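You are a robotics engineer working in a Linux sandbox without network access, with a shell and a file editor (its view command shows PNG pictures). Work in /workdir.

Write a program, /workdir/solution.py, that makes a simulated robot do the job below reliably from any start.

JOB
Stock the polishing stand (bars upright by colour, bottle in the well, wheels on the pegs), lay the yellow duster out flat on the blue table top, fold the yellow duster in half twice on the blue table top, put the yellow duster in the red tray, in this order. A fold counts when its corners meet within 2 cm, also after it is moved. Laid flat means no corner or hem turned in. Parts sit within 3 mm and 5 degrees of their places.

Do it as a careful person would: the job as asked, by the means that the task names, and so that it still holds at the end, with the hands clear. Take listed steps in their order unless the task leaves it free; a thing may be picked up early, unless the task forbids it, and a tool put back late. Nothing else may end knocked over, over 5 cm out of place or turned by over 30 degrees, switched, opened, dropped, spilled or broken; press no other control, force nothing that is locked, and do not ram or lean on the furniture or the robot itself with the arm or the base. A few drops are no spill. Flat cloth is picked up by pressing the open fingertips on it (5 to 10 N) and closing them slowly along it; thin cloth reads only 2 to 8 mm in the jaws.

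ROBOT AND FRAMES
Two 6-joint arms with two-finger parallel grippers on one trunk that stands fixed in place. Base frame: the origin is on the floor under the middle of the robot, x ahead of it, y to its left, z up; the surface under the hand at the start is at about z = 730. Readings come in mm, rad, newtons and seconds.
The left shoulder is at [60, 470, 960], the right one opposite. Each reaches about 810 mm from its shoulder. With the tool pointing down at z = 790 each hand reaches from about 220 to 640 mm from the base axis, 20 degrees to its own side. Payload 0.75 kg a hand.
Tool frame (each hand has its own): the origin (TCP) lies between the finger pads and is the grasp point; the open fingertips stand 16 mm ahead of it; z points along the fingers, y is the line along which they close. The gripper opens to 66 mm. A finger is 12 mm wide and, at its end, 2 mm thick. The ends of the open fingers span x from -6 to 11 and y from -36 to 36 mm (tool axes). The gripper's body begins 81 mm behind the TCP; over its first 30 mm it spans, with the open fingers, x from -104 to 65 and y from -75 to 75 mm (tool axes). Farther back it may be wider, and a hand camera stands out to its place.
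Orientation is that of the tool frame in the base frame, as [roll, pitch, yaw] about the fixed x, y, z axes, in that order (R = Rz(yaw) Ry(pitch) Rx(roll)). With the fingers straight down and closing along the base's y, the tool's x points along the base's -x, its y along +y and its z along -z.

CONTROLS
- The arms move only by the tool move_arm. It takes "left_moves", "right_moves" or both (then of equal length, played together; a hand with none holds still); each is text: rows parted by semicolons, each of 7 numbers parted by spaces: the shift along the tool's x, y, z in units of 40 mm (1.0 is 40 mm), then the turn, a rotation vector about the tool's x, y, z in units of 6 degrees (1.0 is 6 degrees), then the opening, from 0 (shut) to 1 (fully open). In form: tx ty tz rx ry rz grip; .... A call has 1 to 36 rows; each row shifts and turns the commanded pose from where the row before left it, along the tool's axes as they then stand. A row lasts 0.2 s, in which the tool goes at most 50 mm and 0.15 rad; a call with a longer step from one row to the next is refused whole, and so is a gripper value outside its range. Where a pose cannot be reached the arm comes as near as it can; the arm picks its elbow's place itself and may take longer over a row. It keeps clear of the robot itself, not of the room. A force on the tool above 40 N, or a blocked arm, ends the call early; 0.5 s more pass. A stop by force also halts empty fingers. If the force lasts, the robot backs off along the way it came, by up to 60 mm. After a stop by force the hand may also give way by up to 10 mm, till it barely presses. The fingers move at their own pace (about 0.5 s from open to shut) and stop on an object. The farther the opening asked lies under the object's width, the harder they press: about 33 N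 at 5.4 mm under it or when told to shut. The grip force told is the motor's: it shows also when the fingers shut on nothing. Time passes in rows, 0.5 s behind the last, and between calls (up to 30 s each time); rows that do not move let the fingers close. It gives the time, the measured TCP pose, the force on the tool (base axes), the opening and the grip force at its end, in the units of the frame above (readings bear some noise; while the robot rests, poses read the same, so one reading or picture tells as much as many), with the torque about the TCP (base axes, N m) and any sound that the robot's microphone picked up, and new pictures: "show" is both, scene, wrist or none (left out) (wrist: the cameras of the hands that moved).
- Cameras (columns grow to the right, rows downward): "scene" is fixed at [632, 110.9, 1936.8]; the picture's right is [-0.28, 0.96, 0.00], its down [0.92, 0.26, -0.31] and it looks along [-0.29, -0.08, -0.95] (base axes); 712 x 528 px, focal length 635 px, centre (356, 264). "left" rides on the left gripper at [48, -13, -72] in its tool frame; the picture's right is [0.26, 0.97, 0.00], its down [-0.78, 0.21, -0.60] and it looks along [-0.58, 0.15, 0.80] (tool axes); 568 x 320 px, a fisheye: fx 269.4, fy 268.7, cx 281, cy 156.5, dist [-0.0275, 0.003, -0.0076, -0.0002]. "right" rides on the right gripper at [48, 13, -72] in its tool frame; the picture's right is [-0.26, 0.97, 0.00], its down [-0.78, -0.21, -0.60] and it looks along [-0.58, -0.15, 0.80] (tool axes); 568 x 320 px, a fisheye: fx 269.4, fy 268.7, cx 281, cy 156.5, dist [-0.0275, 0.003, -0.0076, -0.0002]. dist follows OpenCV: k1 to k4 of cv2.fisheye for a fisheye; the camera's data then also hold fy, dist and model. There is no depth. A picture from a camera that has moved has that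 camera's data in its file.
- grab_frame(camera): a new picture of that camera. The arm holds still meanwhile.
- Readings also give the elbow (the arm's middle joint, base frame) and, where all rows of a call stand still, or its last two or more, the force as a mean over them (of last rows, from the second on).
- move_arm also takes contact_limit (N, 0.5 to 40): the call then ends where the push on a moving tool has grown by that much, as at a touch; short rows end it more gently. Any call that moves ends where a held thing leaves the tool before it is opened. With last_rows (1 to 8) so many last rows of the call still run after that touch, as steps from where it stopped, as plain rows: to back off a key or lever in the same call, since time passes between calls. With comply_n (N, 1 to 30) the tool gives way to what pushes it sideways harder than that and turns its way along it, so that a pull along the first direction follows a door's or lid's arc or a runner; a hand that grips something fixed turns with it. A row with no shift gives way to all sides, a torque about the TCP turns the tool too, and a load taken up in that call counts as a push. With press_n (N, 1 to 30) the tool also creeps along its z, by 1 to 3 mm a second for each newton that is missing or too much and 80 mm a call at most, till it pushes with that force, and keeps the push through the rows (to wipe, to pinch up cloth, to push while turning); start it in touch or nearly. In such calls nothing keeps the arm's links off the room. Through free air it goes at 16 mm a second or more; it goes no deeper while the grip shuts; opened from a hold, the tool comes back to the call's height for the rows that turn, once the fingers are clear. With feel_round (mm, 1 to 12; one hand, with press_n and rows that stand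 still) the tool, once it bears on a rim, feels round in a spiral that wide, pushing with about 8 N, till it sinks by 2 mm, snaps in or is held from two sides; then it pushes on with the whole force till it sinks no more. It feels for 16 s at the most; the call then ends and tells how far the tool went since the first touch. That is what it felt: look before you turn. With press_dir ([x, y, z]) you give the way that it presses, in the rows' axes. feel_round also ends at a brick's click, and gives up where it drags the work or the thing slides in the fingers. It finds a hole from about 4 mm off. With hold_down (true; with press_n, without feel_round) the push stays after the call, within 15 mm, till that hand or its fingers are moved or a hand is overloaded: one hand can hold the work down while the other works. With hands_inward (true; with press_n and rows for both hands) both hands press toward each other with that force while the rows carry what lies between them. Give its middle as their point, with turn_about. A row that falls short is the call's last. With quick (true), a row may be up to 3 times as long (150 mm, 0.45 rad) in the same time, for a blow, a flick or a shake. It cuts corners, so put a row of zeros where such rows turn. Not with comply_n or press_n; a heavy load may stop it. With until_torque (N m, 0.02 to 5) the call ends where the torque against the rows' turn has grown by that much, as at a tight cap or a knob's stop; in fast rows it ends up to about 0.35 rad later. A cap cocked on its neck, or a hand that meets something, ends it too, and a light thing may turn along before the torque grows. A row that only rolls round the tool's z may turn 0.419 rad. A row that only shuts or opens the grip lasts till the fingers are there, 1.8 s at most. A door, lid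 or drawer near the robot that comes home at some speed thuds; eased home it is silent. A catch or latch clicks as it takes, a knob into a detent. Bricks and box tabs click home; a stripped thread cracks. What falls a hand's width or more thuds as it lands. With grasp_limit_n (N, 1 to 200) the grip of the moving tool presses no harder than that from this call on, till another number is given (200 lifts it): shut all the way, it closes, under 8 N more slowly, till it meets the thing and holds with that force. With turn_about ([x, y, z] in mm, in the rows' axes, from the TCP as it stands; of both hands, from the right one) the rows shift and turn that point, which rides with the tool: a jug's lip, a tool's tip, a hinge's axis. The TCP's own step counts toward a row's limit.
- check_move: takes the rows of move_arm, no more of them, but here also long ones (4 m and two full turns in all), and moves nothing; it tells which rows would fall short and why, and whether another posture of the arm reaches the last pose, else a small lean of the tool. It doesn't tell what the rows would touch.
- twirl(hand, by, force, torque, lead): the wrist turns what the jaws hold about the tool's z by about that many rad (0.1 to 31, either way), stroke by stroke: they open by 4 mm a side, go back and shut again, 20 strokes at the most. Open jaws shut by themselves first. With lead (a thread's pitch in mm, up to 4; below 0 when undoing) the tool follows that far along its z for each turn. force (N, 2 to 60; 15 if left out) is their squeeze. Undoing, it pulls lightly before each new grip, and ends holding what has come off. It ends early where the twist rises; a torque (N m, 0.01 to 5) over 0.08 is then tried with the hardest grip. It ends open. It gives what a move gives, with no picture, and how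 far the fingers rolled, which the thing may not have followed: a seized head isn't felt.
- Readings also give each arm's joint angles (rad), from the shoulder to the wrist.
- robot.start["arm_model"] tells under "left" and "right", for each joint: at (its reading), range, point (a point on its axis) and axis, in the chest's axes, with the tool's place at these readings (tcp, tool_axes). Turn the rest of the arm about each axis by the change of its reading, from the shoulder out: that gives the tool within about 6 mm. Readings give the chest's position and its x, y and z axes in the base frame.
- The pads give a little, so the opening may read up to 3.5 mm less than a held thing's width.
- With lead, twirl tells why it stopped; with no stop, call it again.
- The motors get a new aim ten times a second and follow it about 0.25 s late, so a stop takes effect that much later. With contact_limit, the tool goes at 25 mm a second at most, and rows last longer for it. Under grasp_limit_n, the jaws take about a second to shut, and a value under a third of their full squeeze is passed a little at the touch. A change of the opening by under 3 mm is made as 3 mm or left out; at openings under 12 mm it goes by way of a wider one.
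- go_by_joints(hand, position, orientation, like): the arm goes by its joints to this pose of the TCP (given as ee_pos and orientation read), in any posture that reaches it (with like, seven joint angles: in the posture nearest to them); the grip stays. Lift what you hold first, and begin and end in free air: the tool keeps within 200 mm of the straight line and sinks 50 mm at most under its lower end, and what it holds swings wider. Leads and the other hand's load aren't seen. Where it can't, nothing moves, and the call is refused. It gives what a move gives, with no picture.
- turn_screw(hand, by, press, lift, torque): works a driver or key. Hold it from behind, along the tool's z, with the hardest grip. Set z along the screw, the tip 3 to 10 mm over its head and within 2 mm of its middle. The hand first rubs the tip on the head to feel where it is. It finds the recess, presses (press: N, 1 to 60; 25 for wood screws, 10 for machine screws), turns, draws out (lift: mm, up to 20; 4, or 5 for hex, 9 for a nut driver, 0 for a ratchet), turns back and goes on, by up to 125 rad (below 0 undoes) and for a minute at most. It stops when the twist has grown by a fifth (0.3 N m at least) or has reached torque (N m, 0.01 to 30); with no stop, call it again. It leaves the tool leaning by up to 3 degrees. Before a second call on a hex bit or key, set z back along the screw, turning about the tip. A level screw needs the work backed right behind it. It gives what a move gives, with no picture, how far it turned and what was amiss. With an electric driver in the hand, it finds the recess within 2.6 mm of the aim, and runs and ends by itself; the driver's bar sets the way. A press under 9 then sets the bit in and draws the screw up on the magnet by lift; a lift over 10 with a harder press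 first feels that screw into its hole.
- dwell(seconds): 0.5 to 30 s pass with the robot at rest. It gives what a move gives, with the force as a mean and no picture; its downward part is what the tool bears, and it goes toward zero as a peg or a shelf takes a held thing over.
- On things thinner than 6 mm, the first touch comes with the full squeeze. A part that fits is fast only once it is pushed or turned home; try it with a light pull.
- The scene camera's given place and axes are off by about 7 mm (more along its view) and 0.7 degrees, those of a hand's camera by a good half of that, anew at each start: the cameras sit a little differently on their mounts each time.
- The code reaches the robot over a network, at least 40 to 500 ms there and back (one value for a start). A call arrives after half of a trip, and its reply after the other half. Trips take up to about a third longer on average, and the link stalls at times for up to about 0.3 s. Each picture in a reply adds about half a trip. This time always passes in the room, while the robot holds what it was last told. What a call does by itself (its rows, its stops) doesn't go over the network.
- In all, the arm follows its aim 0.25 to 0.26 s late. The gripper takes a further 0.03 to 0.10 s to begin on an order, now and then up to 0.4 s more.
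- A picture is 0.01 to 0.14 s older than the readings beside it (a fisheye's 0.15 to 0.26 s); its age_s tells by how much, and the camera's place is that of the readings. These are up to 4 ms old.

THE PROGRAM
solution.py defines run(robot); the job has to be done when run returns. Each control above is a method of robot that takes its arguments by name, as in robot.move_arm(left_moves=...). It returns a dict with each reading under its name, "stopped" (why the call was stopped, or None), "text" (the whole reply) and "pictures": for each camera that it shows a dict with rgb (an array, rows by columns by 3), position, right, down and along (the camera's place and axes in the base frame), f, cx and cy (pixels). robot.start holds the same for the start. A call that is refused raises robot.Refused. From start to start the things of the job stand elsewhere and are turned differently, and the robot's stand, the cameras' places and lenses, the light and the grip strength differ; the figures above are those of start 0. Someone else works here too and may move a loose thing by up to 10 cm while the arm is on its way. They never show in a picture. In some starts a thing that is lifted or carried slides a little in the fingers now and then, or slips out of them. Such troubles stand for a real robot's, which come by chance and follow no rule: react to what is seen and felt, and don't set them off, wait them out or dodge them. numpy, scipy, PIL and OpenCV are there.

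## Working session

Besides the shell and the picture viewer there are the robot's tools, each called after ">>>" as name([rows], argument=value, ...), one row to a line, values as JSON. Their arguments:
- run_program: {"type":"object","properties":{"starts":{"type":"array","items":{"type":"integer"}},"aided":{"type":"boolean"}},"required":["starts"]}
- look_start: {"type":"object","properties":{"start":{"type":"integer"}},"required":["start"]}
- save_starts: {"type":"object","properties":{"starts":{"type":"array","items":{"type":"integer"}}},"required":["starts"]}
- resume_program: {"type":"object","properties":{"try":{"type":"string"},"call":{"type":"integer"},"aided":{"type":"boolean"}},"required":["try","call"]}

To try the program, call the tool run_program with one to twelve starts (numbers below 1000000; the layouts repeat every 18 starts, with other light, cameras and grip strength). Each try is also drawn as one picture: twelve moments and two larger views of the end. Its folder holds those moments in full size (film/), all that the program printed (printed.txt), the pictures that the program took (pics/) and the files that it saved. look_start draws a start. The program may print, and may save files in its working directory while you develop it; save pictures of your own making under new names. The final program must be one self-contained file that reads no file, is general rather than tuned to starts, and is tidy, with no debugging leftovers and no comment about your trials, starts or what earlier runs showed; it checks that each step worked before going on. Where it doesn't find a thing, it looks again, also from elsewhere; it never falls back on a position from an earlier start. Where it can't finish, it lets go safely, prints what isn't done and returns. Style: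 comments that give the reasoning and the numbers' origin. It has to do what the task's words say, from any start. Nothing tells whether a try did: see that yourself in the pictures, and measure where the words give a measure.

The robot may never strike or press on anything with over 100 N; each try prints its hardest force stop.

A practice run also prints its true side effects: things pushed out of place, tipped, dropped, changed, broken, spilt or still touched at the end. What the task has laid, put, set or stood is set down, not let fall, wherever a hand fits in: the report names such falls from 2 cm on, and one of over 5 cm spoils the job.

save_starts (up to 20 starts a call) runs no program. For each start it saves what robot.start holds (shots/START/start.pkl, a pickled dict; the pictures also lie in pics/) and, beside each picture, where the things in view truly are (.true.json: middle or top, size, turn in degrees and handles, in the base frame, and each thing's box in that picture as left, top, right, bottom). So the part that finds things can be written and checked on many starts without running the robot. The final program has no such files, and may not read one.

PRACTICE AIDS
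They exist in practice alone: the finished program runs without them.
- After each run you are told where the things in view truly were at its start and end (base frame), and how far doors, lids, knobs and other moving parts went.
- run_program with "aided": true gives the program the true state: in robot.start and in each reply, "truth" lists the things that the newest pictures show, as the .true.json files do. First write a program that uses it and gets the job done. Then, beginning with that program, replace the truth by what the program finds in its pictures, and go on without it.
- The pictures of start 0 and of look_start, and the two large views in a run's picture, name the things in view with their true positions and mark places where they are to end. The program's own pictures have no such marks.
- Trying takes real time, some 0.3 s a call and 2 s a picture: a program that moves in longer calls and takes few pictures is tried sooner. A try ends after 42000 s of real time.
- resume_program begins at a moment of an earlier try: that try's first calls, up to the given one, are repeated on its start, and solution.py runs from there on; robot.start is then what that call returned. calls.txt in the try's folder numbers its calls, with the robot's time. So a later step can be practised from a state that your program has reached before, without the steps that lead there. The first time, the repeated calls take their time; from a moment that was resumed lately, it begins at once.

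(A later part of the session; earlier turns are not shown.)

```bash
cd /workdir && cat src/80_fold.py && cat src/60_hands.py
```

```text
# ---------------------------------------------------------------- folding, and the tray

FOLD_SHORT, FOLD_ASIDE, FOLD_PULL = 0.0, 0.0, -1.0
FOLD_X = 250.0
END_SPAN, END_OUT = 60.0, 7.0           # the strip's end is straddled this wide, one finger so far outside it
END_TAB, END_ASIDE = -2.0, 0.0
END_TOP, END_DX, END_THICK, END_LEAST, END_STEP, END_SIDE, END_SPEED, END_PITCH = 98.0, 0.0, 2.4, 25.0, 5.0, -1, 13, 25
IRON_STEP = 2.5
TRAY_DX, TRAY_SPAN, TRAY_THICK, TRAY_END, TRAY_DRAG = 0.0, 52.0, 4.0, 42.0, False


class Folder(Spreader):
    """Each fold ends with a look at the half that rests, and the hands bring the held end onto that half's end."""

    def taken(self, way, width, middle, *arms):
        """How much of the duster's length each of these hands has in its jaws, judged by the free end along `way`."""
        end, way = self.duster().end(way, width, middle, 90)
        cloth_truth(self, "pinched")
        note("tabs", np.array([SIDE - (end - tips(arm)[:2]) @ way for arm in arms]))
        return [SIDE - (end - tips(arm)[:2]) @ way for arm in arms]

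    def fold_across(self, cloth):
        """The first fold. Both hands hang the duster by its near hem, sweep the far half onto the table with its
        hem toward the robot, and come back with the near half. So the creased hem keeps its side up, and lies flat."""
        middle, ahead, size = cloth.frame()
        near, out = cloth.end(-ahead, size[1], middle, 90)
        spots = {arm: cloth.nearest(near - side * (size[1] / 2 - HEM_END) * left_of(out)) - HEM_DEPTH * out
                 for arm, side in zip(self.arms, (1, -1))}
        pair = self.best_pair(*(self.pinch_options(arm, spot, left_of(out), (0,), SPAN) for arm, spot in spots.items()))
        if not pair:
            raise Lost
        apart = self.pinch_both(*pair[1:]) + np.clip(0.7 * (SIDE - size[1]), 0, 6) + FOLD_PULL
        left, right = self.taken(-out, SIDE, middle, *self.arms)
        tab = (left + right) / 2
        length, start = SIDE - tab, np.array([FOLD_X, self.bed[1] - 10])
        # The lower hem touches down at once and trails 40 mm, so that it can't turn under.
        sweep = [(0, 0.6), (0, 1.1), (25, 0.9), (40 + 0.3 * length, 0.8), (40 + 0.52 * length, 0.68), (40 + 0.62 * length, 0.54)]
        self.carry_both([at(tips(self.left) + tips(self.right), 2 * 40 + TABLE_Z) / 2, *(at(start + step * X, part * length) for step, part in sweep)], apart, 17)
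        end, out = self.duster().end(-X, SIDE, start, 90)
        cloth_truth(self, "up")
        note("end", end, angle_of(-out) / DEG)
        goal, radius = end - (tab + FOLD_SHORT) * out + FOLD_ASIDE * left_of(-out), SIDE / 2 - tab
        arc = [(radius + 5, radius + 5), (0.55 * radius, 0.8 * radius), (0.17 * radius, 0.42 * radius), (3, 24), (0, 11)]
        self.carry_both([at(goal - step * out, height) for step, height in arc], apart, 12, yaw=angle_of(-out) + (right - left) / apart)
        cloth_truth(self, "laid")
        note("tips", tips(self.left), tips(self.right), goal)
        self.let_go(*self.arms)

    def pinning(self, point, level, way, width, step):
        """The pose with one fingertip at a point and the other `width` away along `way`, lower by `step`.
        Without that step the hand has the axes `level`."""
        R = rot(np.arctan(step / max(width, 25)) * np.cross(UP, np.r_[way, 0])) @ level
        return Pose(point - R @ PINCH + R[:, 1] * np.sign(R[:2, 1] @ way) * width / 2, R)

    def straddle(self, arm, edge, inward, span, out, thickness):
        """Take all the layers at an edge: one finger pins them, while the other comes from `out` mm outside and
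        pushes them up into a ridge. A pinch from above would get the top layer only."""
        level = self.pinch_pose(arm, edge + (span / 2 - out) * inward, left_of(inward), span=span)
        if level is None:
            raise Lost

        # The inner finger stands on the layers, and the outer one has to graze the table all the same.
        pin = at(edge + (span - out) * inward, thickness)
        pose = self.pinning(pin, level.R, -inward, span, thickness)
        self.touch(arm, pose, span, PRESS)
        pin = pin + arm.pose.p - pose.p
        widths = np.r_[np.linspace(span, 13, int(span / END_STEP) - 1)[1:], 0, 0]
        self.stroke(arm, [self.pinning(pin, level.R, -inward, max(width, 6), thickness) for width in widths], widths, PRESS)
        note("pinched", arm.name, pin - (0, 0, 730), tips(arm) - pin, arm.width)
        self.check_hold(arm)

    def fold_along(self, cloth):
        """The second fold: the left hand brings the strip's left end onto its right end."""
        arm, (middle, ahead, size) = self.left, cloth.frame()
        end, out = cloth.end(-END_SIDE * left_of(ahead), size[0], middle, 90)
        self.straddle(arm, cloth.nearest(end + END_DX * ahead), -out, END_SPAN, END_OUT, END_THICK)
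        tab, = self.taken(-out, size[0], middle, arm)
        # Only 88 mm are free between the jaws and the fold. On a higher arc the resting half would be dragged.
        start, run, heading = tips(arm)[:2], -(SIDE - 2 * tab) * out, heading_of(arm.pose)
        self.carry(arm, [at(start + part * run, height * END_TOP) for part, height in ((0.06, 0.3), (0.25, 0.8), (0.45, 1), (0.6, 0.95))],
                   heading, END_SPEED)
        end, way = self.duster().end(-out, size[0], middle, 60)
        cloth_truth(self, "up")
        start, turn = tips(arm)[:2], wrap(angle_of(way) - angle_of(-out))
        run = end - (tab + END_TAB) * way - (END_ASIDE + END_DX) * END_SIDE * left_of(way) - start
        note("end", end, turn / DEG, run)
        self.carry(arm, [at(start + part * run, height) for part, height in ((0.45, 0.68 * END_TOP), (0.88, 36), (1, 16))], heading + turn, END_SPEED)
        cloth_truth(self, "laid")
        note("tips", tips(arm), start + run, np.arccos(-arm.pose.R[2, 2]) / DEG)
        # The rear finger stays, and the front one makes room for the end to unroll.
        parts = np.linspace(0.25, 1, 4)
        self.play({arm: [arm.pose.moved(part * np.r_[20 * way, 6]) for part in parts]}, {arm: np.maximum(13, 40 * parts)})
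        self.go(arm, hovering(arm.pose, FLIGHT), speed=15)

    def unroll(self, spot, way, lead, thickness):
        """Set the shut jaws down `lead` mm before a spot and slide them there. Then one fingertip pins the duster,
        and the other strokes on along `way`."""
        options = [(*option, arm) for arm in self.arms
                   for option in self.pinch_options(arm, spot + 33 * way, left_of(way), (0, -15, 15), FULL_OPEN)]
        for _, level, arm in sorted(options, key=lambda option: option[0]):
            first, last = (self.pinning(at(point, thickness), level.R, way, 0, -IRON_STEP) for point in (spot - lead * way, spot))
            if min(arm.room(first), arm.room(hovering(first, 75))) > 0.02:
                self.fly(arm, hovering(first, 75), opening=0)
                self.go(arm, first.raised(4), last.raised(4), speed=10)
                self.press(arm, 4, 4)
                pin, widths = tips(arm), np.linspace(13, FULL_OPEN, 11)
                self.stroke(arm, [self.pinning(pin, level.R, way, width, -IRON_STEP) for width in widths], widths, 4)
                note("unroll", arm.name, pin - (0, 0, 730), tips(arm) - pin)
                self.go(arm, hovering(arm.pose, FLIGHT), speed=15)
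                return

    def into_tray(self, cloth):
        """Take the packet by the edge of its last fold, and lay it in the tray with that edge in front."""
        arm, (middle, ahead, size) = self.left, cloth.frame()
        edge, out = cloth.end(left_of(ahead), size[0], middle, 60)
        self.straddle(arm, cloth.nearest(edge + TRAY_DX * ahead), -out, TRAY_SPAN, END_OUT, TRAY_THICK)
        cloth_truth(self, "pinched!")
        way, start = self.tray.R[:2, 1], tips(arm)[:2]
        end, heading = self.tray.p[:2] + TRAY_END * way + TRAY_DX * self.tray.R[:2, 0], heading_of(arm.pose) + angle_of(way) - angle_of(out)
        if TRAY_DRAG:
            self.carry(arm, [at(start + 5 * out, 50), at(end - 130 * way, 70), at(end - 50 * way, 60), at(end - 10 * way, 35), at(end, 18)], heading, 12)
        else:
            self.carry(arm, [at(start - 15 * out, 70), at(start - 40 * out, 165), at(end - 115 * way, 165)], heading, 15)
            cloth_truth(self, "hung!")
            self.carry(arm, [at(end - step * way, height) for step, height in ((108, 135), (85, 100), (37, 62), (14, 30), (0, 18))], heading, 12)
        cloth_truth(self, "laid")
        self.let_go(arm)
# ---------------------------------------------------------------- pinching and carrying cloth

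PINCH = np.array([TIP_X, 0.0, TIP])     # where the fingertips meet, in the tool frame
SPAN = 36.0                             # the opening with which a pinch begins; from less the cloth slips out
PRESS = 6.0                             # N; with the joints' friction the fingertips then press about 9
TILTS = np.arange(-24, 79, 3) * DEG
# Corner points of what the hand has within the box of its body: bracket, rails, camera, wrist and fingers.
HAND_SHAPE = np.vstack([box_points(-104, 0, -42, 42, -111, -81), box_points(-28, 28, -75, 75, -111, -81),
                        box_points(30, 72, -34, 34, -110, -61), box_points(-45, 45, -45, 45, -260, -140),
                        box_points(-2, 9, -20, 20, TIP, TIP)])


class Lost(Exception):
    """A hand did not get the duster, or no longer has it."""


def tips_at(point, heading, lean=0.0, pitch=0.0, roll=0.0):
    """A hand with its fingertips at a point, and the ridge in its jaws along `heading`. The fingers swing from
    straight down by `lean` along the ridge, which leaves the jaws level, and then by `pitch` to its left."""
    R = rot(pitch * rot_z(heading)[:, 0]) @ hand_turn(heading, lean) @ rot_z(-roll)
    return Pose(point - R @ PINCH, R)


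def reaching(arm, point, heading, least=-np.inf, roll=0.0):
    """Such poses for each of the TILTS in the arm's plane, with no less lean than `least`."""
    off = bearing(arm, point) - heading
    leans = np.maximum(least, np.arcsin(np.sin(TILTS) * np.cos(off)))
    pitches = np.arctan(np.tan(TILTS) * np.sin(off))
    return [tips_at(point, heading, lean, pitch, roll) for lean, pitch in zip(leans, pitches)]


def least_lean(apart):
    """Hands that face each other have to lean apart by so much, or their brackets meet."""
    return min(36 * DEG, (255 - apart) * 0.22 * DEG)


def tips(arm):
    return arm.pose(PINCH)


def holding(arm):
    return 0.8 < arm.width < 16         # empty jaws read 0, a pinch of the duster 2 and more


def angle_of(way):
    return np.arctan2(way[1], way[0])


def left_of(way):
    return np.array([-way[1], way[0]])


def bearing(arm, point):
    """The heading from the shoulder to a point: leaning this way lengthens the reach most."""
    return angle_of(point[:2] - arm.shoulder[:2])


def heading_of(pose):
    """The heading that a hand has when it is set upright by the shortest turn."""
    axis = np.cross(pose.R[:, 2], -UP)
    return angle_of(-rot(unit(axis) * np.arctan2(norm(axis), -pose.R[2, 2])) @ pose.R[:, 0])


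def hands_gaps(lefts, rights):
    """The gap between the hands for each pair of these poses: the widest slab that fits between them."""
    yaw = angle_of(lefts[0](PINCH) - rights[0](PINCH))
    normals = np.array([(rot_z(yaw + turn * DEG) @ rot_y(tilt * DEG))[:, 0]
                        for turn in (-30, 0, 30) for tilt in range(-45, 46, 15)]).T
    left, right = (np.array([pose(HAND_SHAPE) for pose in poses]) @ normals for poses in (lefts, rights))
    return (left.min(1)[:, None] - right.max(1)).max(2)


def forearm_gap(arm, pose, other):
    """How near the other hand, at its pose, is to the axis of this arm's forearm."""
    return norm(np.linspace(*arm.joints_at(arm.solve(pose)), 12)[:, None] - other(HAND_BODY)).min()


def paced(stations, speed):
    """One row of numbers for each row of a move through these stations."""
    lengths = np.r_[0, np.cumsum(norm(np.diff(stations, axis=0)) + 1e-3)]
    marks = lengths[-1] * np.r_[0, eased(lengths[-1] / speed)]
    return np.array([np.interp(marks, lengths, column) for column in np.transpose(stations)]).T


def laying(run, length):
    """(way gone, height) for laying down what hangs `length` below the fingertips, on a run of that length.

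    The lower hem touches down at once and is swept along the table, so that it trails and can't turn
    under. Then the hands come down on the arc on which a chain that drags on the table is just taut.
    """
    return [(20, 0.85 * length), (run - 0.68 * length - 12, 0.78 * length), (run - 0.46 * length - 12, 0.66 * length),
            (run - 0.27 * length - 12, 0.47 * length), (run - 0.09 * length - 12, 0.22 * length + 6), (run, 24), (run, 8)]


def flinging(end, way, start, run, length):
    """The points, one for each row, at which the fingertips fling out what hangs `length` below them, and lay it down.

    Let straight down, its lower end would as likely turn under as not. So the hands go along `way` for half of its
    swing, from `start` to `run` beyond the `end`, and drop as it whips out ahead of them. Then they draw it back, slowly
    lest it slide on. The numbers are those that opened the worst curled ends in a model of a hanging chain.
    """
    low = 0.54 * length
    swing = [(start, length + 40), (0.47 * start + 0.53 * run, length + 22), (run, length + 40), (run - 32, min(length, low + 122))]
    drag = paced([(run - 46, low), (0.56 * (run - 46), 0.8 * low), (0.24 * (run - 46), 0.45 * low), (8, 24), (0, 9)], 28)
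    return [at(end + step * way, height) for step, height in [*swing, *drag]]


class Pincher(Stocker):
    rolls = None                        # by how much each hand, as it pinched, was turned from facing the other

    def carried(self, arm, options, quick_rows):
        """A path through one of each row's poses: it tilts the hand as little and as smoothly as the reach and
        the things around allow. The first row of `options` is where the hand stands."""
        offs = np.array([rotvec(arm.pose.R @ pose.R.T) for pose in options[0]])
        first = np.argmin(norm(offs))
        columns, body = self.obstacles(), hand_points(8)
        change, calm_rows = np.abs(TILTS - TILTS[:, None]), len(options) - 1 - quick_rows
        totals, rows, choices, joints = 9 * change[first], [], [], []
        for k, poses in enumerate(options[1:], 1):
            askew = rot(offs[first] * max(0.0, 1 - k / max(12, 0.6 * calm_rows)))     # what the hand is turned otherwise goes out on the way
            rows.append([Pose(pose(PINCH) - askew @ pose.R @ PINCH, askew @ pose.R) for pose in poses])
            joints.append(np.array([arm.solve(pose) for pose in rows[-1]]))
            rooms = np.minimum(joints[-1] - arm.low, arm.high - joints[-1]).min(1)
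            gaps = np.array([min(columns.clearance(pose(body)), pose(HAND_BODY)[:, 2].min() - TABLE_Z) for pose in rows[-1]])
            steps = change + 99 * (change > (7 if k <= calm_rows else 19) * DEG)
            if k > calm_rows:           # a joint turns 0.4 rad in a row; for more, the row lasts longer
                steps = steps + 20 * (np.abs(joints[-1][:, None] - joints[-2]).max(2) - 0.36).clip(0)
            choices.append((totals + steps).argmin(1))
            totals = (totals + steps).min(1) + 0.3 * np.abs(TILTS) + 100 * (0.05 - rooms).clip(0) + 0.3 * (15 - gaps).clip(0)
        path, k = [], totals.argmin()
        for poses, choice in zip(rows[::-1], choices[::-1]):
            path.insert(0, poses[k])
            k = choice[k]
        gap, room = min(columns.clearance(pose(body)) for pose in path), min(arm.room(pose) for pose in path)
        if gap < 8 or room < 0: note("CARRY TIGHT", arm.name, gap, room)
        return path

    def carry(self, arm, points, heading=None, speed=22.0, fling=()):
        """Take the fingertips through the points, and then through those of a `fling`, one in each row.
        By the last of the former the hand is turned to `heading`, or else in line with the arm."""
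        points = paced([tips(arm), *points], speed)
        near, far = bearing(arm, points[0]), bearing(arm, points[-1])
        headings = np.linspace(near + wrap(heading_of(arm.pose) - near),
                               far + (0.0 if heading is None else wrap(heading - far)), len(points))
        rows = [*zip(points, headings), *((point, headings[-1]) for point in fling)]
        self.bear({arm: self.carried(arm, [reaching(arm, *row) for row in rows], len(fling))}, len(fling))

    def carry_both(self, middles, apart, speed=22.0, toe=0.0, fling=(), yaw=0.0):
        """The same for the middle between both hands' fingertips. By the second point the hands are so far apart
        and side by side, facing `yaw`. With `toe` they turn the ends of what they hold away from the robot."""
        left, right = tips(self.left), tips(self.right)
        undone = np.maximum(0.0, 1 - np.arange(len(middles) + 1) / 2)
        yaws, spans = yaw + undone * wrap(angle_of(left - right) - np.pi / 2 - yaw), apart + undone * (norm(left - right) - apart)
        stations = [*paced(np.c_[[(left + right) / 2, *middles], 200 * yaws, spans], speed),     # a turn counts 200 mm a rad
                    *((*point, 0.0, apart) for point in fling)]
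        paths = {arm: self.carried(arm, [
            reaching(arm, (x, y, z) + side * span / 2 * rot_z(turn / 200)[:, 1], turn / 200 - side * np.pi / 2,
                     least_lean(span), self.rolls[arm.name] - side * toe) for x, y, z, turn, span in stations], len(fling))
            for arm, side in zip(self.arms, (1, -1))}
        gap = min(hands_gaps([a], [b]).min() for a, b in zip(*paths.values()))
        if gap < 10: note("HANDS TIGHT", gap)
        self.bear(paths, len(fling))

    def bear(self, paths, quick_rows=0):
        """Play paths, their last rows in a quick call, and make sure that the hands still hold."""
        count = len(next(iter(paths.values()))) - quick_rows
        for part, options in [(slice(count), {})] + [(slice(count, None), {"quick": True})] * (quick_rows > 0):
            if options: cloth_truth(self, "sheet")
            if self.play({arm: path[part] for arm, path in paths.items()}, **options):
                raise Lost
            self.check_hold(*paths)

    def check_hold(self, *arms):
        if not all(holding(arm) for arm in arms):
            raise Lost

    def pinch_options(self, arm, spot, along, turns, span):
        """(cost, pose) for the ways to pinch at a spot, with the ridge turned from the direction `along` by
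        one of `turns`. Upright and unturned is best."""
        columns, points, ahead = self.obstacles(), hand_points(span), bearing(arm, spot)
        options = []
        for turn, flip in itertools.product(np.multiply(turns, DEG), (0, np.pi)):
            heading = angle_of(along) + turn + flip
            off = abs(wrap(heading - ahead))
            for lean in np.arange(-36, 37, 6) * DEG if off < 150 * DEG else ():
                pose = tips_at(at(spot, 0), heading, lean)
                if min(arm.room(pose), arm.room(hovering(pose, 75))) > 0.02:
                    gap = min(columns.clearance(pose(points)), columns.clearance(hovering(pose, 75)(points)))
                    if gap > 4:
                        options.append((1.5 * abs(lean) + lean ** 2 + abs(turn) + 0.25 * off - min(gap, 20) / 20, pose))
        return options

    def pinch_pose(self, arm, spot, along, turns=(0,), span=SPAN):
        """The best of those poses, or None."""
        options = self.pinch_options(arm, spot, along, turns, span)
        return min(options, key=lambda option: option[0], default=(0, None))[1]

    def best_pair(self, lefts, rights):
        """Of both hands' options, the cheapest pair (cost, left pose, right pose) that leaves room between the
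        hands, and with which the wrists can turn till the hands are side by side; or None."""
        if not lefts or not rights:
            return None
        turn = wrap(np.pi / 2 - angle_of(lefts[0][1](PINCH) - rights[0][1](PINCH)))
        costs = [np.array([cost + 99 * (abs(wrap(heading_of(pose) - bearing(arm, pose.p)) + turn) > 145 * DEG)
                           for cost, pose in options]) for arm, options in zip(self.arms, (lefts, rights))]
        lefts, rights = ([pose for _, pose in options] for options in (lefts, rights))
        totals = costs[0][:, None] + costs[1] + 99 * (hands_gaps(lefts, rights) < 15) + abs(turn) / 2
        for i, k in zip(*np.unravel_index(totals.argsort(axis=None), totals.shape)):
            if totals[i, k] > 50 or abs(turn) > 112 * DEG:
                return None
            # Closer than 65 mm the robot takes the arms to meet.
            if min(forearm_gap(self.left, lefts[i], rights[k]), forearm_gap(self.right, rights[k], lefts[i])) > 70:
                return totals[i, k], lefts[i], rights[k]
        return None

    def pinch_both(self, left, right, span=SPAN):
        """Pinch at both poses, the nearer one first, since the other arm reaches over it. Returns their distance."""
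        facing = angle_of(left(PINCH) - right(PINCH))
        self.rolls = {"left": heading_of(left) - facing - np.pi, "right": heading_of(right) - facing}
        for arm, pose in sorted(zip(self.arms, (left, right)), key=lambda pair: pair[1].p[0]):
            self.pinch(arm, pose, span)
        return norm(tips(self.left) - tips(self.right))

    def touch(self, arm, pose, span, force):
        """Come down on the table at a pose, the fingers `span` apart."""
        if pose is None:
            raise Lost
        self.fly(arm, hovering(pose, 75), opening=span)
        self.go(arm, hovering(pose, 18), speed=15)
        self.play({arm: [pose.raised(9)]})
        self.press(arm, force, 8)
        note("pressed", arm.name, tips(arm), arm.pose.p - pose.p, arm.force, "heading", heading_of(pose) / DEG, "lean", np.arccos(min(1, -pose.R[2, 2])) / DEG)

    def stroke(self, arm, path, widths, force):
        """Go through a path on the table while the fingertips keep pressing."""
        self.play({arm: path}, {arm: widths}, pressing=True, press_n=force, press_dir=list(arm.aim_R.T @ -UP), grasp_limit_n=200)

    def pinch(self, arm, pose, span=SPAN, shift=(0.0, 0.0)):
        """Press the open fingertips on the table at a pose and close them, going by `shift` meanwhile."""
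        self.touch(arm, pose, span, PRESS)
        widths = np.r_[np.linspace(span, 13, int(span / 6) - 1)[1:], 0, 0]       # the jaws take no small steps under 12 mm
        self.stroke(arm, [arm.pose.moved(np.r_[shift, 0] * (1 - width / span)) for width in widths], widths, PRESS)
        note("pinched", arm.name, arm.pose.p - pose.p, arm.force, arm.width)
        self.check_hold(arm)

    def let_go(self, *arms):
        self.hold_still({arm: 24.0 for arm in arms}, 2)
        self.play({arm: line(arm.pose, hovering(arm.pose, FLIGHT), 15) for arm in arms})
```

```bash
cd /workdir && cat src/55_cloth.py && cat dev/main_f1.py dev/main_k4.py dev/debug.py dev/exp.py b.sh build.py
```

```text
# ---------------------------------------------------------------- seeing the duster

SIDE = 292.0                            # of the square duster, measured in pictures of it lying flat
STEP = 2.0
BLUNT = 12.0                            # a corner that stays so far inside the square is turned in
SHORTEST_HEM = 85.0                     # on less there is no room for both hands


def cross(a, b):
    return a[..., 0] * b[..., 1] - a[..., 1] * b[..., 0]


def meeting(first, second):
    """Where two lines, a point and a direction each, cross."""
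    (a, u), (b, v) = first, second
    return a + u * cross(b - a, v) / (cross(u, v) + 1e-9)


class Corner:
    """A point of the outline with the directions of the two borders that leave it."""

    def __init__(self, point, legs, bow, view):
        self.point, self.legs = point, legs
        self.inward = unit(legs[0] + legs[1])
        self.angle = np.arccos(np.clip(legs[0] @ legs[1], -1, 1))
        # How unlike the duster's own corner it is, whose hems run straight and at a right angle: 1 to 2 for those.
        self.doubt = abs(self.angle - np.pi / 2) / (10 * DEG) + bow / 2
        # Folds make corners too, but mostly blunt ones, and their bulges are unevenly lit.
        grid = np.array([(a, b, 1) for a in range(5, 50, 3) for b in range(5, 50, 3) if a + b < 62], float)
        shade = np.log(view.colours(view.project(grid @ [[*legs[0], 0], [*legs[1], 0], at(point, 2)]), 0.5)[:, :2].mean(1) + 4)
        uneven = np.std(shade - grid @ np.linalg.lstsq(grid, shade, rcond=None)[0])
        self.chance = 1 / (1 + np.exp(max(0.0, self.angle - np.pi / 2) / (10 * DEG)) * (uneven / 0.06) ** 1.6)

    @property
    def clean(self):
        return self.doubt < 3.3

    def inside(self, depth):
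        return self.point + depth * self.inward


class Hem:
    """A straight stretch of the outline from a corner on; a whole one ends at the next corner."""

    def __init__(self, start, end, side, corners):
        self.start, self.end, self.whole = start, end, len(corners) == 2
        self.chance, self.doubt = max(corner.chance for corner in corners), max(corner.doubt for corner in corners)
        self.way, self.length = unit(end - start), norm(end - start)
        self.inward = side * left_of(self.way)


class Cloth:
    """The duster's outline on the table, counterclockwise, with a point every STEP mm."""

    def __init__(self, view, blob, height):
        self.view = view
        contours = cv2.findContours(blob.astype(np.uint8), cv2.RETR_EXTERNAL, cv2.CHAIN_APPROX_NONE)[0]
        pixels = gaussian_filter1d(max(contours, key=len)[:, 0].astype(float), 1.0, axis=0, mode="wrap")
        pixels = self.on_edge(pixels)
        points = view.lift(pixels, height)[:, :2]
        if cross(points, np.roll(points, -1, 0)).sum() < 0:
            points = points[::-1]
        along = np.r_[0, np.cumsum(norm(points - np.roll(points, -1, 0)))]
        self.outline = np.array([np.interp(np.arange(0, along[-1], STEP), along[:-1], axis) for axis in points.T]).T
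        self.area = cross(points, np.roll(points, -1, 0)).sum() / 2
        self.middle = view.lift(mask_pixels(blob).mean(0), height)[:2]
        pixels = view.project(np.c_[self.outline, np.full(len(self.outline), TABLE_Z + height)])
        columns, rows = np.rint(pixels).astype(int).T
        self.free = view.shows(pixels) & grown(view.clear, -3)[rows.clip(0, blob.shape[0] - 1),
                                                               columns.clip(0, blob.shape[1] - 1)]

    def on_edge(self, pixels):
        """Move border pixels to where the colour is half way from yellow to its surroundings."""
        along = unit(np.roll(pixels, -2, 0) - np.roll(pixels, 2, 0))
        normals, offsets = np.c_[-along[:, 1], along[:, 0]], np.arange(-3, 3.1, 0.5)
        yellow = self.view.colours(pixels[:, None] + offsets[:, None] * normals[:, None]) @ (1.0, 0.3, -1.0)
        change = np.diff(yellow, axis=1) ** 2
        shift = change @ (offsets[1:] - 0.25) / (change.sum(1) + 1e-6)
        return pixels + gaussian_filter1d(shift, 1.0, mode="wrap")[:, None] * normals

    def corners(self):
        """The outline's convex bends, sharpest first."""
        points, span = self.outline, int(30 / STEP)
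        back, ahead = unit(np.roll(points, span, 0) - points), unit(np.roll(points, -span, 0) - points)
        angles = np.arctan2(cross(ahead, back), np.sum(ahead * back, 1)) % (2 * np.pi)
        found = []
        for k in np.argsort(angles):
            around = np.arange(k - span, k + span + 1) % len(points)
            if angles[k] > 140 * DEG or angles[around].min() < angles[k] or not self.free[around[5:-5]].all():
                continue
            lines, bow = [], 0.0
            for side in (1, -1):
                leg = (k + side * np.arange(int(8 / STEP), int(60 / STEP))) % len(points)
                leg = points[leg[self.free[leg]]] if self.free[leg].sum() > 8 else points[leg]
                axes = np.linalg.svd(leg - leg.mean(0))[2]
                lines.append((leg.mean(0), axes[0] * np.sign(axes[0] @ (leg.mean(0) - points[k]))))
                bow = max(bow, np.abs((leg - leg.mean(0)) @ axes[1]).max())
            meet = meeting(*lines)
            blunt = norm(meet - points[k])
            found.append(Corner(meet if blunt < 8 else points[k], (lines[0][1], lines[1][1]), max(bow, blunt / 3), self.view))
        return found

    def hems(self):
        """The straight stretches of the outline that begin at a corner, the most promising first."""
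        corners, found = [corner for corner in self.corners() if corner.doubt < 4.5], []
        for corner, side in itertools.product(corners, (1, -1)):
            first = np.argmin(norm(self.outline - corner.point))
            indices = (first + side * np.arange(int((SIDE + 24) / STEP))) % len(self.outline)
            run = self.outline[indices] - corner.point
            for k in range(len(run) - 1, int(SHORTEST_HEM / STEP), -1):
                way, length = unit(run[k]), norm(run[k])
                if (np.abs(cross(run[:k], way)).max() < 4 + length / 30 and way @ corner.legs[side < 0] > np.cos(20 * DEG)
                        and length > SHORTEST_HEM and self.free[indices[:k]].mean() > 0.8):
                    partners = [other for other in corners if norm(other.point - corner.point - run[k]) < 28
                                and norm(other.point - corner.point) > SIDE - 30]
                    if not partners:
                        found.append(Hem(corner.point, corner.point + run[k], side, [corner]))
                    elif side > 0:
                        found.append(Hem(corner.point, partners[0].point, side, [corner, partners[0]]))
                    break
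        return sorted(found, key=lambda hem: -hem.length * hem.chance ** 0.5)

    def rectangle(self):
        """Corners of the rectangle along whose sides most of the outline runs, counterclockwise."""
        points = self.outline[self.free]
        (x, y), size, angle = cv2.minAreaRect(points.astype(np.float32))

        def misses(v):
            local = np.abs((points - v[:2]) @ rot_z(v[2])[:2, :2])
            return (local - v[3:]).max(1)

        v = least_squares(misses, [x, y, angle * DEG, size[0] / 2, size[1] / 2], loss="cauchy",
                          f_scale=2.0, x_scale=[1, 1, 0.01, 1, 1]).x
        return v[:2] + (v[3:] * [(1, 1), (-1, 1), (-1, -1), (1, -1)]) @ rot_z(v[2])[:2, :2].T

    def frame(self):
        """That rectangle's middle, the direction of its sides that point away from the robot, and its depth and width."""
        corners = self.rectangle()
        sides = np.roll(corners, -1, 0) - corners
        k = np.argmax(unit(sides)[:, 0])
        return corners.mean(0), unit(sides[k]), norm(sides[[k, k - 1]])

    def end(self, way, width, guess, depth):
        """The middle of the duster's last `depth` mm along `way`, and the direction that this end faces.
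        The duster is `width` wide there, with its middle about in line with the point `guess`."""
        points = self.outline[self.free]
        front = (points @ way).max(initial=-1e3)
        points = points[points @ way > front - depth]
        if len(points) * STEP < 0.6 * width:
            raise Lost

        def misses(v):
            local = (points - v[:2]) @ rot_z(angle_of(way) + v[2])[:2, :2]
            return np.r_[softened(np.maximum(local[:, 0], np.abs(local[:, 1]) - width / 2), 2.0), cross(way, v[:2] - guess) / 20]

        starts = [guess + (front - 3 - guess @ way) * way + aside * left_of(way) for aside in (0, -20, 20)]
        v = min((least_squares(misses, [*start, 0.0], x_scale=[1, 1, 0.01]) for start in starts), key=lambda fit: fit.cost).x
        return v[:2], rot_z(angle_of(way) + v[2])[:2, 0]

    def chord(self, point, way, half_width=12.0):
        """The middle and the length of the cloth's extent along `way` through a point."""
        offsets = self.outline - point
        along = offsets[np.abs(cross(offsets, way)) < half_width] @ way
        if not along.min(initial=0) < 0 < along.max(initial=0):
            raise Lost
        back, front = np.median(along[along < 0]), np.median(along[along > 0])
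        return point + (back + front) / 2 * way, front - back

    def nearest(self, point):
        return self.outline[np.argmin(norm(self.outline - point))]

    def square(self):
        """Whether the whole square shows, its corners perhaps turned in."""
        return self.area > 0.92 * SIDE ** 2 and np.abs(sides_of(self.rectangle()) - SIDE).max() < 14

    def quad(self):
        """Where the hems would meet if they ran straight on at each corner of that rectangle."""
        corners, meets = self.rectangle(), []
        for k, corner in enumerate(corners):
            lines = []
            for other in corners[[k - 1, k - 3]]:
                way, offsets = unit(other - corner), self.outline - corner
                along, aside = offsets @ way, cross(way, offsets)
                near = (np.abs(aside) < 25) & (along > 30) & (along < 150)
                fit = least_squares(lambda v: v[0] + v[1] * along[near] / 100 - aside[near], [0, 0], loss="cauchy").x if near.any() else (0, 0)
                lines.append((corner + fit[0] * left_of(way), way + fit[1] / 100 * left_of(way)))
            meets.append(meeting(*lines))
        return np.array(meets)

    def shortfalls(self):
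        """How far the outline stays from each of those points."""
        return np.array([norm(self.outline - corner).min() for corner in self.quad()])

    def flat(self):
        return self.area > 0.965 * SIDE ** 2 and self.square() and self.shortfalls().max() < BLUNT


def sides_of(corners):
    return norm(corners - np.roll(corners, -1, 0))


def cloth_in(view, height=2.0):
    """The duster as a picture shows it, taken to lie so high over the table; None if it doesn't show."""
    # The arms are known only roughly by their poses. Better, all that is neither duster nor table hides something.
    known, view.clear = view.clear, np.ones_like(view.clear)
    yellow, (u, v) = view.painted("yellow"), (view.chroma - view.reference).transpose(2, 0, 1)
    view.clear = known | grown(grown(yellow | (v - u > -0.2) & (view.light > 22), 2), -2)
    found = blobs(grown(grown(yellow, 2), -2), 300)
    return Cloth(view, found[0], height) if found else None
def run(robot):
    path = resumed(robot)
    w = restore(Folder, robot, path) if path else Folder(Spy(robot))
    try:
        if not path:
            w.calibrate(); w.stock(); note('STOCKED'); checkpoint(w)
        note('bed', w.bed)
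        cloth = w.spread(13); note('FLAT')
        for step in (w.fold_across, w.fold_along, w.into_tray):
            step(cloth); w.release()
            cloth, c = report(w, step.__name__); note('GAPS', gaps(c), cloth.frame())
            if step != w.into_tray:
                m, ahead, size = cloth.frame()
                for sy in (1, -1): peek(w, w.left, m + size[0] / 2 * ahead + sy * size[1] / 2 * left_of(ahead), -30, 0)
                w.park()
    except Exception:
        note(traceback.format_exc())
def rel(w, tag):
    w.release(); cloth = w.duster(); t = true(w, 'yellow duster')[0]; c = np.array(t['own_corners']) - (0, 0, 730)
    note('=', tag, c.astype(int).tolist(), 'top', t['top_z'] - 730, {'%d%d' % (i, j): round(norm(c[i] - c[j])) for i in range(4) for j in range(i) if norm(c[i] - c[j]) < 120}, np.round(cloth.frame()[2]))
    checkpoint(w); return cloth
def relay(w, cloth):
    hem = max((h for h in cloth.hems() if h.whole), key=lambda h: h.inward[0]); w.lay_back(hem, w.hem_grip(cloth, hem, True)); c = rel(w, 'L'); note(c.flat(), c.shortfalls()); return c
def f1(w, c): w.fold_across(c); return rel(w, 'f1')
def f2(w, c): w.fold_along(c); return rel(w, 'f2')
def cb(w, c, **k): w.comb_packet(c, **k); return rel(w, 'cb')
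def views(w, cloth):
    m, ahead, size = cloth.frame(); spot = m - size[0] / 2 * ahead * 0.6 + END_SIDE * (size[1] / 2 - 52) * left_of(ahead)
    peek(w, w.left if END_SIDE > 0 else w.right, spot, -60 * END_SIDE, 10, 75); w.park()
def ir(w, cloth, *places, **k):
    m, ahead, size = cloth.frame(); way = END_SIDE * left_of(ahead); end, way = cloth.end(way, size[0], m, 60); ahead = -END_SIDE * left_of(way)
    for aside, back, lead in places: w.unroll(end + aside * ahead - back * way, way, lead, 10.0)
    return rel(w, 'ir')
def all3(w, c):
    c = f2(w, c); c = ir(w, c, (25, 85, 15), (-45, 75, 15)); c = ir(w, c, (-62, 58, 0)); views(w, c); return c
def both(w, c):
    c = f1(w, c); return all3(w, c)
def tr(w, c): w.into_tray(c); c = rel(w, 'tray'); peek(w, w.left, c.middle, 0, 10, 100); w.park(); return c
def all2(w, c):
    c = f2(w, c); views(w, c); c = cb(w, c); views(w, c); return c
def G(**k): globals().update(k)
def run(robot):
    w = restore(Folder, robot, resumed(robot))
    try:
        job = queued(); cloth = w.duster(); cloth_truth(w, 'start')
        exec(job, globals(), dict(w=w, c=cloth))
    except Exception:
        note(traceback.format_exc())
import pickle, time, traceback
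np.set_printoptions(suppress=True, precision=1, linewidth=220)
_OUT = open('out.txt', 'w')
_STATE = {'n': 0, 't': 0, 'log': [], 'w0': time.time()}
def note(*words):
    print('[%d %.0fs %.0fw]' % (_STATE['n'], _STATE['t'], time.time() - _STATE['w0']), *[('%.2f' % w if isinstance(w, float) else w) for w in words], file=_OUT, flush=True)
class Spy:
    def __init__(s, robot): s.r = robot; s.start = robot.start; s.Refused = robot.Refused; s.truth = robot.start.get('truth')
    def __getattr__(s, name):
        def call(**k):
            r = getattr(s.r, name)(**k); _STATE['n'] += 1; _STATE['t'] = r.get('time', _STATE['t'])
            if r.get('truth'): s.truth = r['truth']
            s.last = r
            if r.get('stopped'): note('STOP', r['stopped'][:70])
            ex = [l for l in r['text'].split('\n') if not l.startswith(('time', 'left_', 'right_', 'chest', 'left joints', 'right joints', 'taken', 'stopped', 'stops so far'))]
            if ex: note('TEXT', ' / '.join(ex)[:200])
            return r
        return call
_look = World.look
def _spy_look(self, arm=None):
    v = _look(self, arm)
    d = dict(rgb=v.rgb.astype(np.uint8), lens=v.lens.__dict__, p=v.pose.p, R=v.pose.R, clear=np.packbits(v.clear), ref=v.reference, name=arm.name if arm else 'scene',
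             truth=getattr(self.robot, 'truth', None), hands={a.name: (a.pose.p, a.pose.R, a.width) for a in self.arms}, given={k: self.given[k] + self.errors[k] for k in ('stand', 'table') if k in self.given})
    pickle.dump(d, open('v%03d.pkl' % _STATE['n'], 'wb'))
    v.number = _STATE['n']
    return v
World.look = _spy_look
def save_world(w, f='world.pkl'):
    pickle.dump(dict(errors=w.errors, given={k: (v.p, v.R) if isinstance(v, Pose) else v for k, v in w.given.items()}, refs=w.references), open(f, 'wb'))
class _P(pickle.Pickler):
    def persistent_id(s, o):
        if isinstance(o, Pose): return ('Pose', o.p, o.R)
        if isinstance(o, Part): return ('Part', o.colour, o.pose.p, o.pose.R)
        if isinstance(o, Arm): return ('Arm', o.name)
        if isinstance(o, (View, Matches, Spy)): return ('none',)
        return None
def checkpoint(w, tag=''):
    note('CHECKPOINT', tag)
    d = {k: v for k, v in w.__dict__.items() if k not in ('robot', 'sightings', 'left', 'right', 'arms')}
    _P(open('ck%03d.pkl' % _STATE['n'], 'wb')).dump(dict(w=d, arms={a.name: a.__dict__ for a in w.arms}, n=_STATE['n'], truth=w.robot.truth))
def restore(cls, robot, path):
    w = cls.__new__(cls); w.robot = Spy(robot); w.left = Arm.__new__(Arm); w.right = Arm.__new__(Arm); w.arms = (w.left, w.right); w.sightings = []
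    class U(pickle.Unpickler):
        def persistent_load(s, i): return Pose(i[1], i[2]) if i[0] == 'Pose' else getattr(w, i[1]) if i[0] == 'Arm' else Part(i[1], Pose(i[2], i[3])) if i[0] == 'Part' else None
    d = U(open(path, 'rb')).load(); w.__dict__.update(d['w'])
    for k, v in d['arms'].items(): getattr(w, k).__dict__.update(v)
    _STATE['n'] = d['n']
    if not w.robot.truth: w.robot.truth = d['truth']
    return w
def resumed(robot):
    """The checkpoint, of those named in dev/resume.txt, that fits the state in which this run begins."""
    if robot.start['time'] < 0.5: return None
    class U(pickle.Unpickler):
        def persistent_load(s, i): return i
    def miss(path):
        d = U(open(path, 'rb')).load()
        return sum(norm(d['arms'][n]['read_pose'][1] - robot.start[n + '_ee_pos']) for n in ('left', 'right'))
    paths = ['/workdir/runs/' + l.strip() for l in open('/workdir/dev/resume.txt') if l.strip()]
    best = min(paths, key=miss); note('resumed', best, miss(best))
    return best
def true(w, name): return [t for t in (w.robot.truth or []) if t['name'] == name]
def cloth_truth(w, tag=''):
    if tag in ('tent', 'sheet', 'laid') or tag.endswith('!'): w.look()
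    t = true(w, 'yellow duster')
    if not t: note(tag, 'no cloth truth'); return None
    c = np.array(t[0]['own_corners']); c[:, 2] -= 730
    note(tag, 'CLOTH', c.astype(int).tolist(), 'sides', np.round(norm(c - np.roll(c, -1, 0))).astype(int).tolist(), 'top', t[0]['top_z'] - 730, 'open', t[0].get('lies_open'))
    return c
def lay(w, arms, y, apart, x0, x1, L, headings=None, speed=18, z1=8):
    """hands hang at x0, sweep, end at x1"""
    d = np.sign(x1 - x0); run = abs(x1 - x0); sweep = run - L + 25
    st = [(8, L + 12), (sweep, L - 35), (sweep + 0.62 * (run - sweep), 0.5 * L), (run - 18, 25), (run, z1)]
    w.carry({arm: [at((x0 + d * s, y + side * apart / 2), h) for s, h in st] for arm, side in arms}, speed=speed, headings=headings)
def iron(w, outs, span=36):
    for arm, out in outs.items():
        w.press(arm, 3, tips(arm)[2] - TABLE_Z - 3)
        here = arm.pose; widths = np.array([13., 20, 27, 34, 40])
        w.play({arm: [here.moved(np.r_[out * k / 2, 0]) for k in widths]}, {arm: widths}, pressing=True, press_n=3, press_dir=list(arm.aim_R.T @ -UP))
        w.go(arm, hovering(arm.pose, FLIGHT), speed=15)
def report(w, tag):
    cloth = w.duster(); c = cloth_truth(w, tag); r = cloth.rectangle()
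    note('RECT', np.round(r).tolist(), sides_of(r), cloth.shortfalls(), cloth.area ** .5); checkpoint(w)
    return cloth, c
def near_pair(c):
    k = min(range(4), key=lambda k: c[k, 0] + c[k - 1, 0]); a, b = c[k, :2], c[k - 1, :2]
    a, b = (a, b) if a[1] > b[1] else (b, a); u = unit(a - b); n = np.array([u[1], -u[0]])
    return (a, unit(n - u)), (b, unit(n + u))
def gaps(c):
    return {(i, j): round(norm((c[i] - c[j])[:2])) for i in range(4) for j in range(i) if norm(c[i] - c[j]) < 90}
def quad(cloth):
    """near-right, near-left, far-left, far-right"""
    r = cloth.rectangle(); pts = [k.point for k in cloth.corners()]
    out = []
    for p in r:
        q = min(pts, key=lambda q: norm(q - p)) if pts else p
        out.append(q if norm(q - p) < 15 else p)
    m = r.mean(0)
    return np.array(sorted(out, key=lambda p: np.arctan2(*(p - m)[::-1]) % (2 * np.pi)))[[2, 1, 0, 3]]
def peek(w, arm, spot, yaw, lean=0., lowest=90):
    pose = w.viewpoint(arm, at(spot, 0), yaw * DEG, lean * DEG, lowest)
    if pose: w.fly(arm, pose, opening=66); return w.look(arm)
def scan(w, arm, a, b, count, yaw=0., lean=-20., height=150.):
    views = []
    for k, p in enumerate(np.linspace(a, b, count)):
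        pose = Pose(at(p, height), hand_turn(yaw * DEG, lean * DEG))
        if arm.room(pose) < 0.02: note('no room', p); continue
        w.fly(arm, pose, opening=66) if not views else w.go(arm, pose)
        views.append(w.look(arm))
    w.park(arm); return views
def queued():
    lines = open('/workdir/dev/queue.txt').read().strip().split('\n')
    open('/workdir/dev/queue.txt', 'w').write('\n'.join(lines[1:]) + '\n'); note('JOB', lines[0]); return lines[0]
#!/bin/sh
cat dev/exp.py dev/$1.py > /tmp/main.py && python3 build.py /tmp/main.py
import sys,glob
parts=sorted(glob.glob('/workdir/src/*.py'))
txt='\n\n'.join(open(p).read().strip('\n')+'\n' for p in parts)
if len(sys.argv)>1:
    txt+='\n\n'+open('/workdir/dev/debug.py').read()+'\n\n'+open(sys.argv[1]).read()
open('/workdir/solution.py','w').write(txt)
open('/workdir/dev/lib.py','w').write('\n\n'.join(open(p).read() for p in parts))
```

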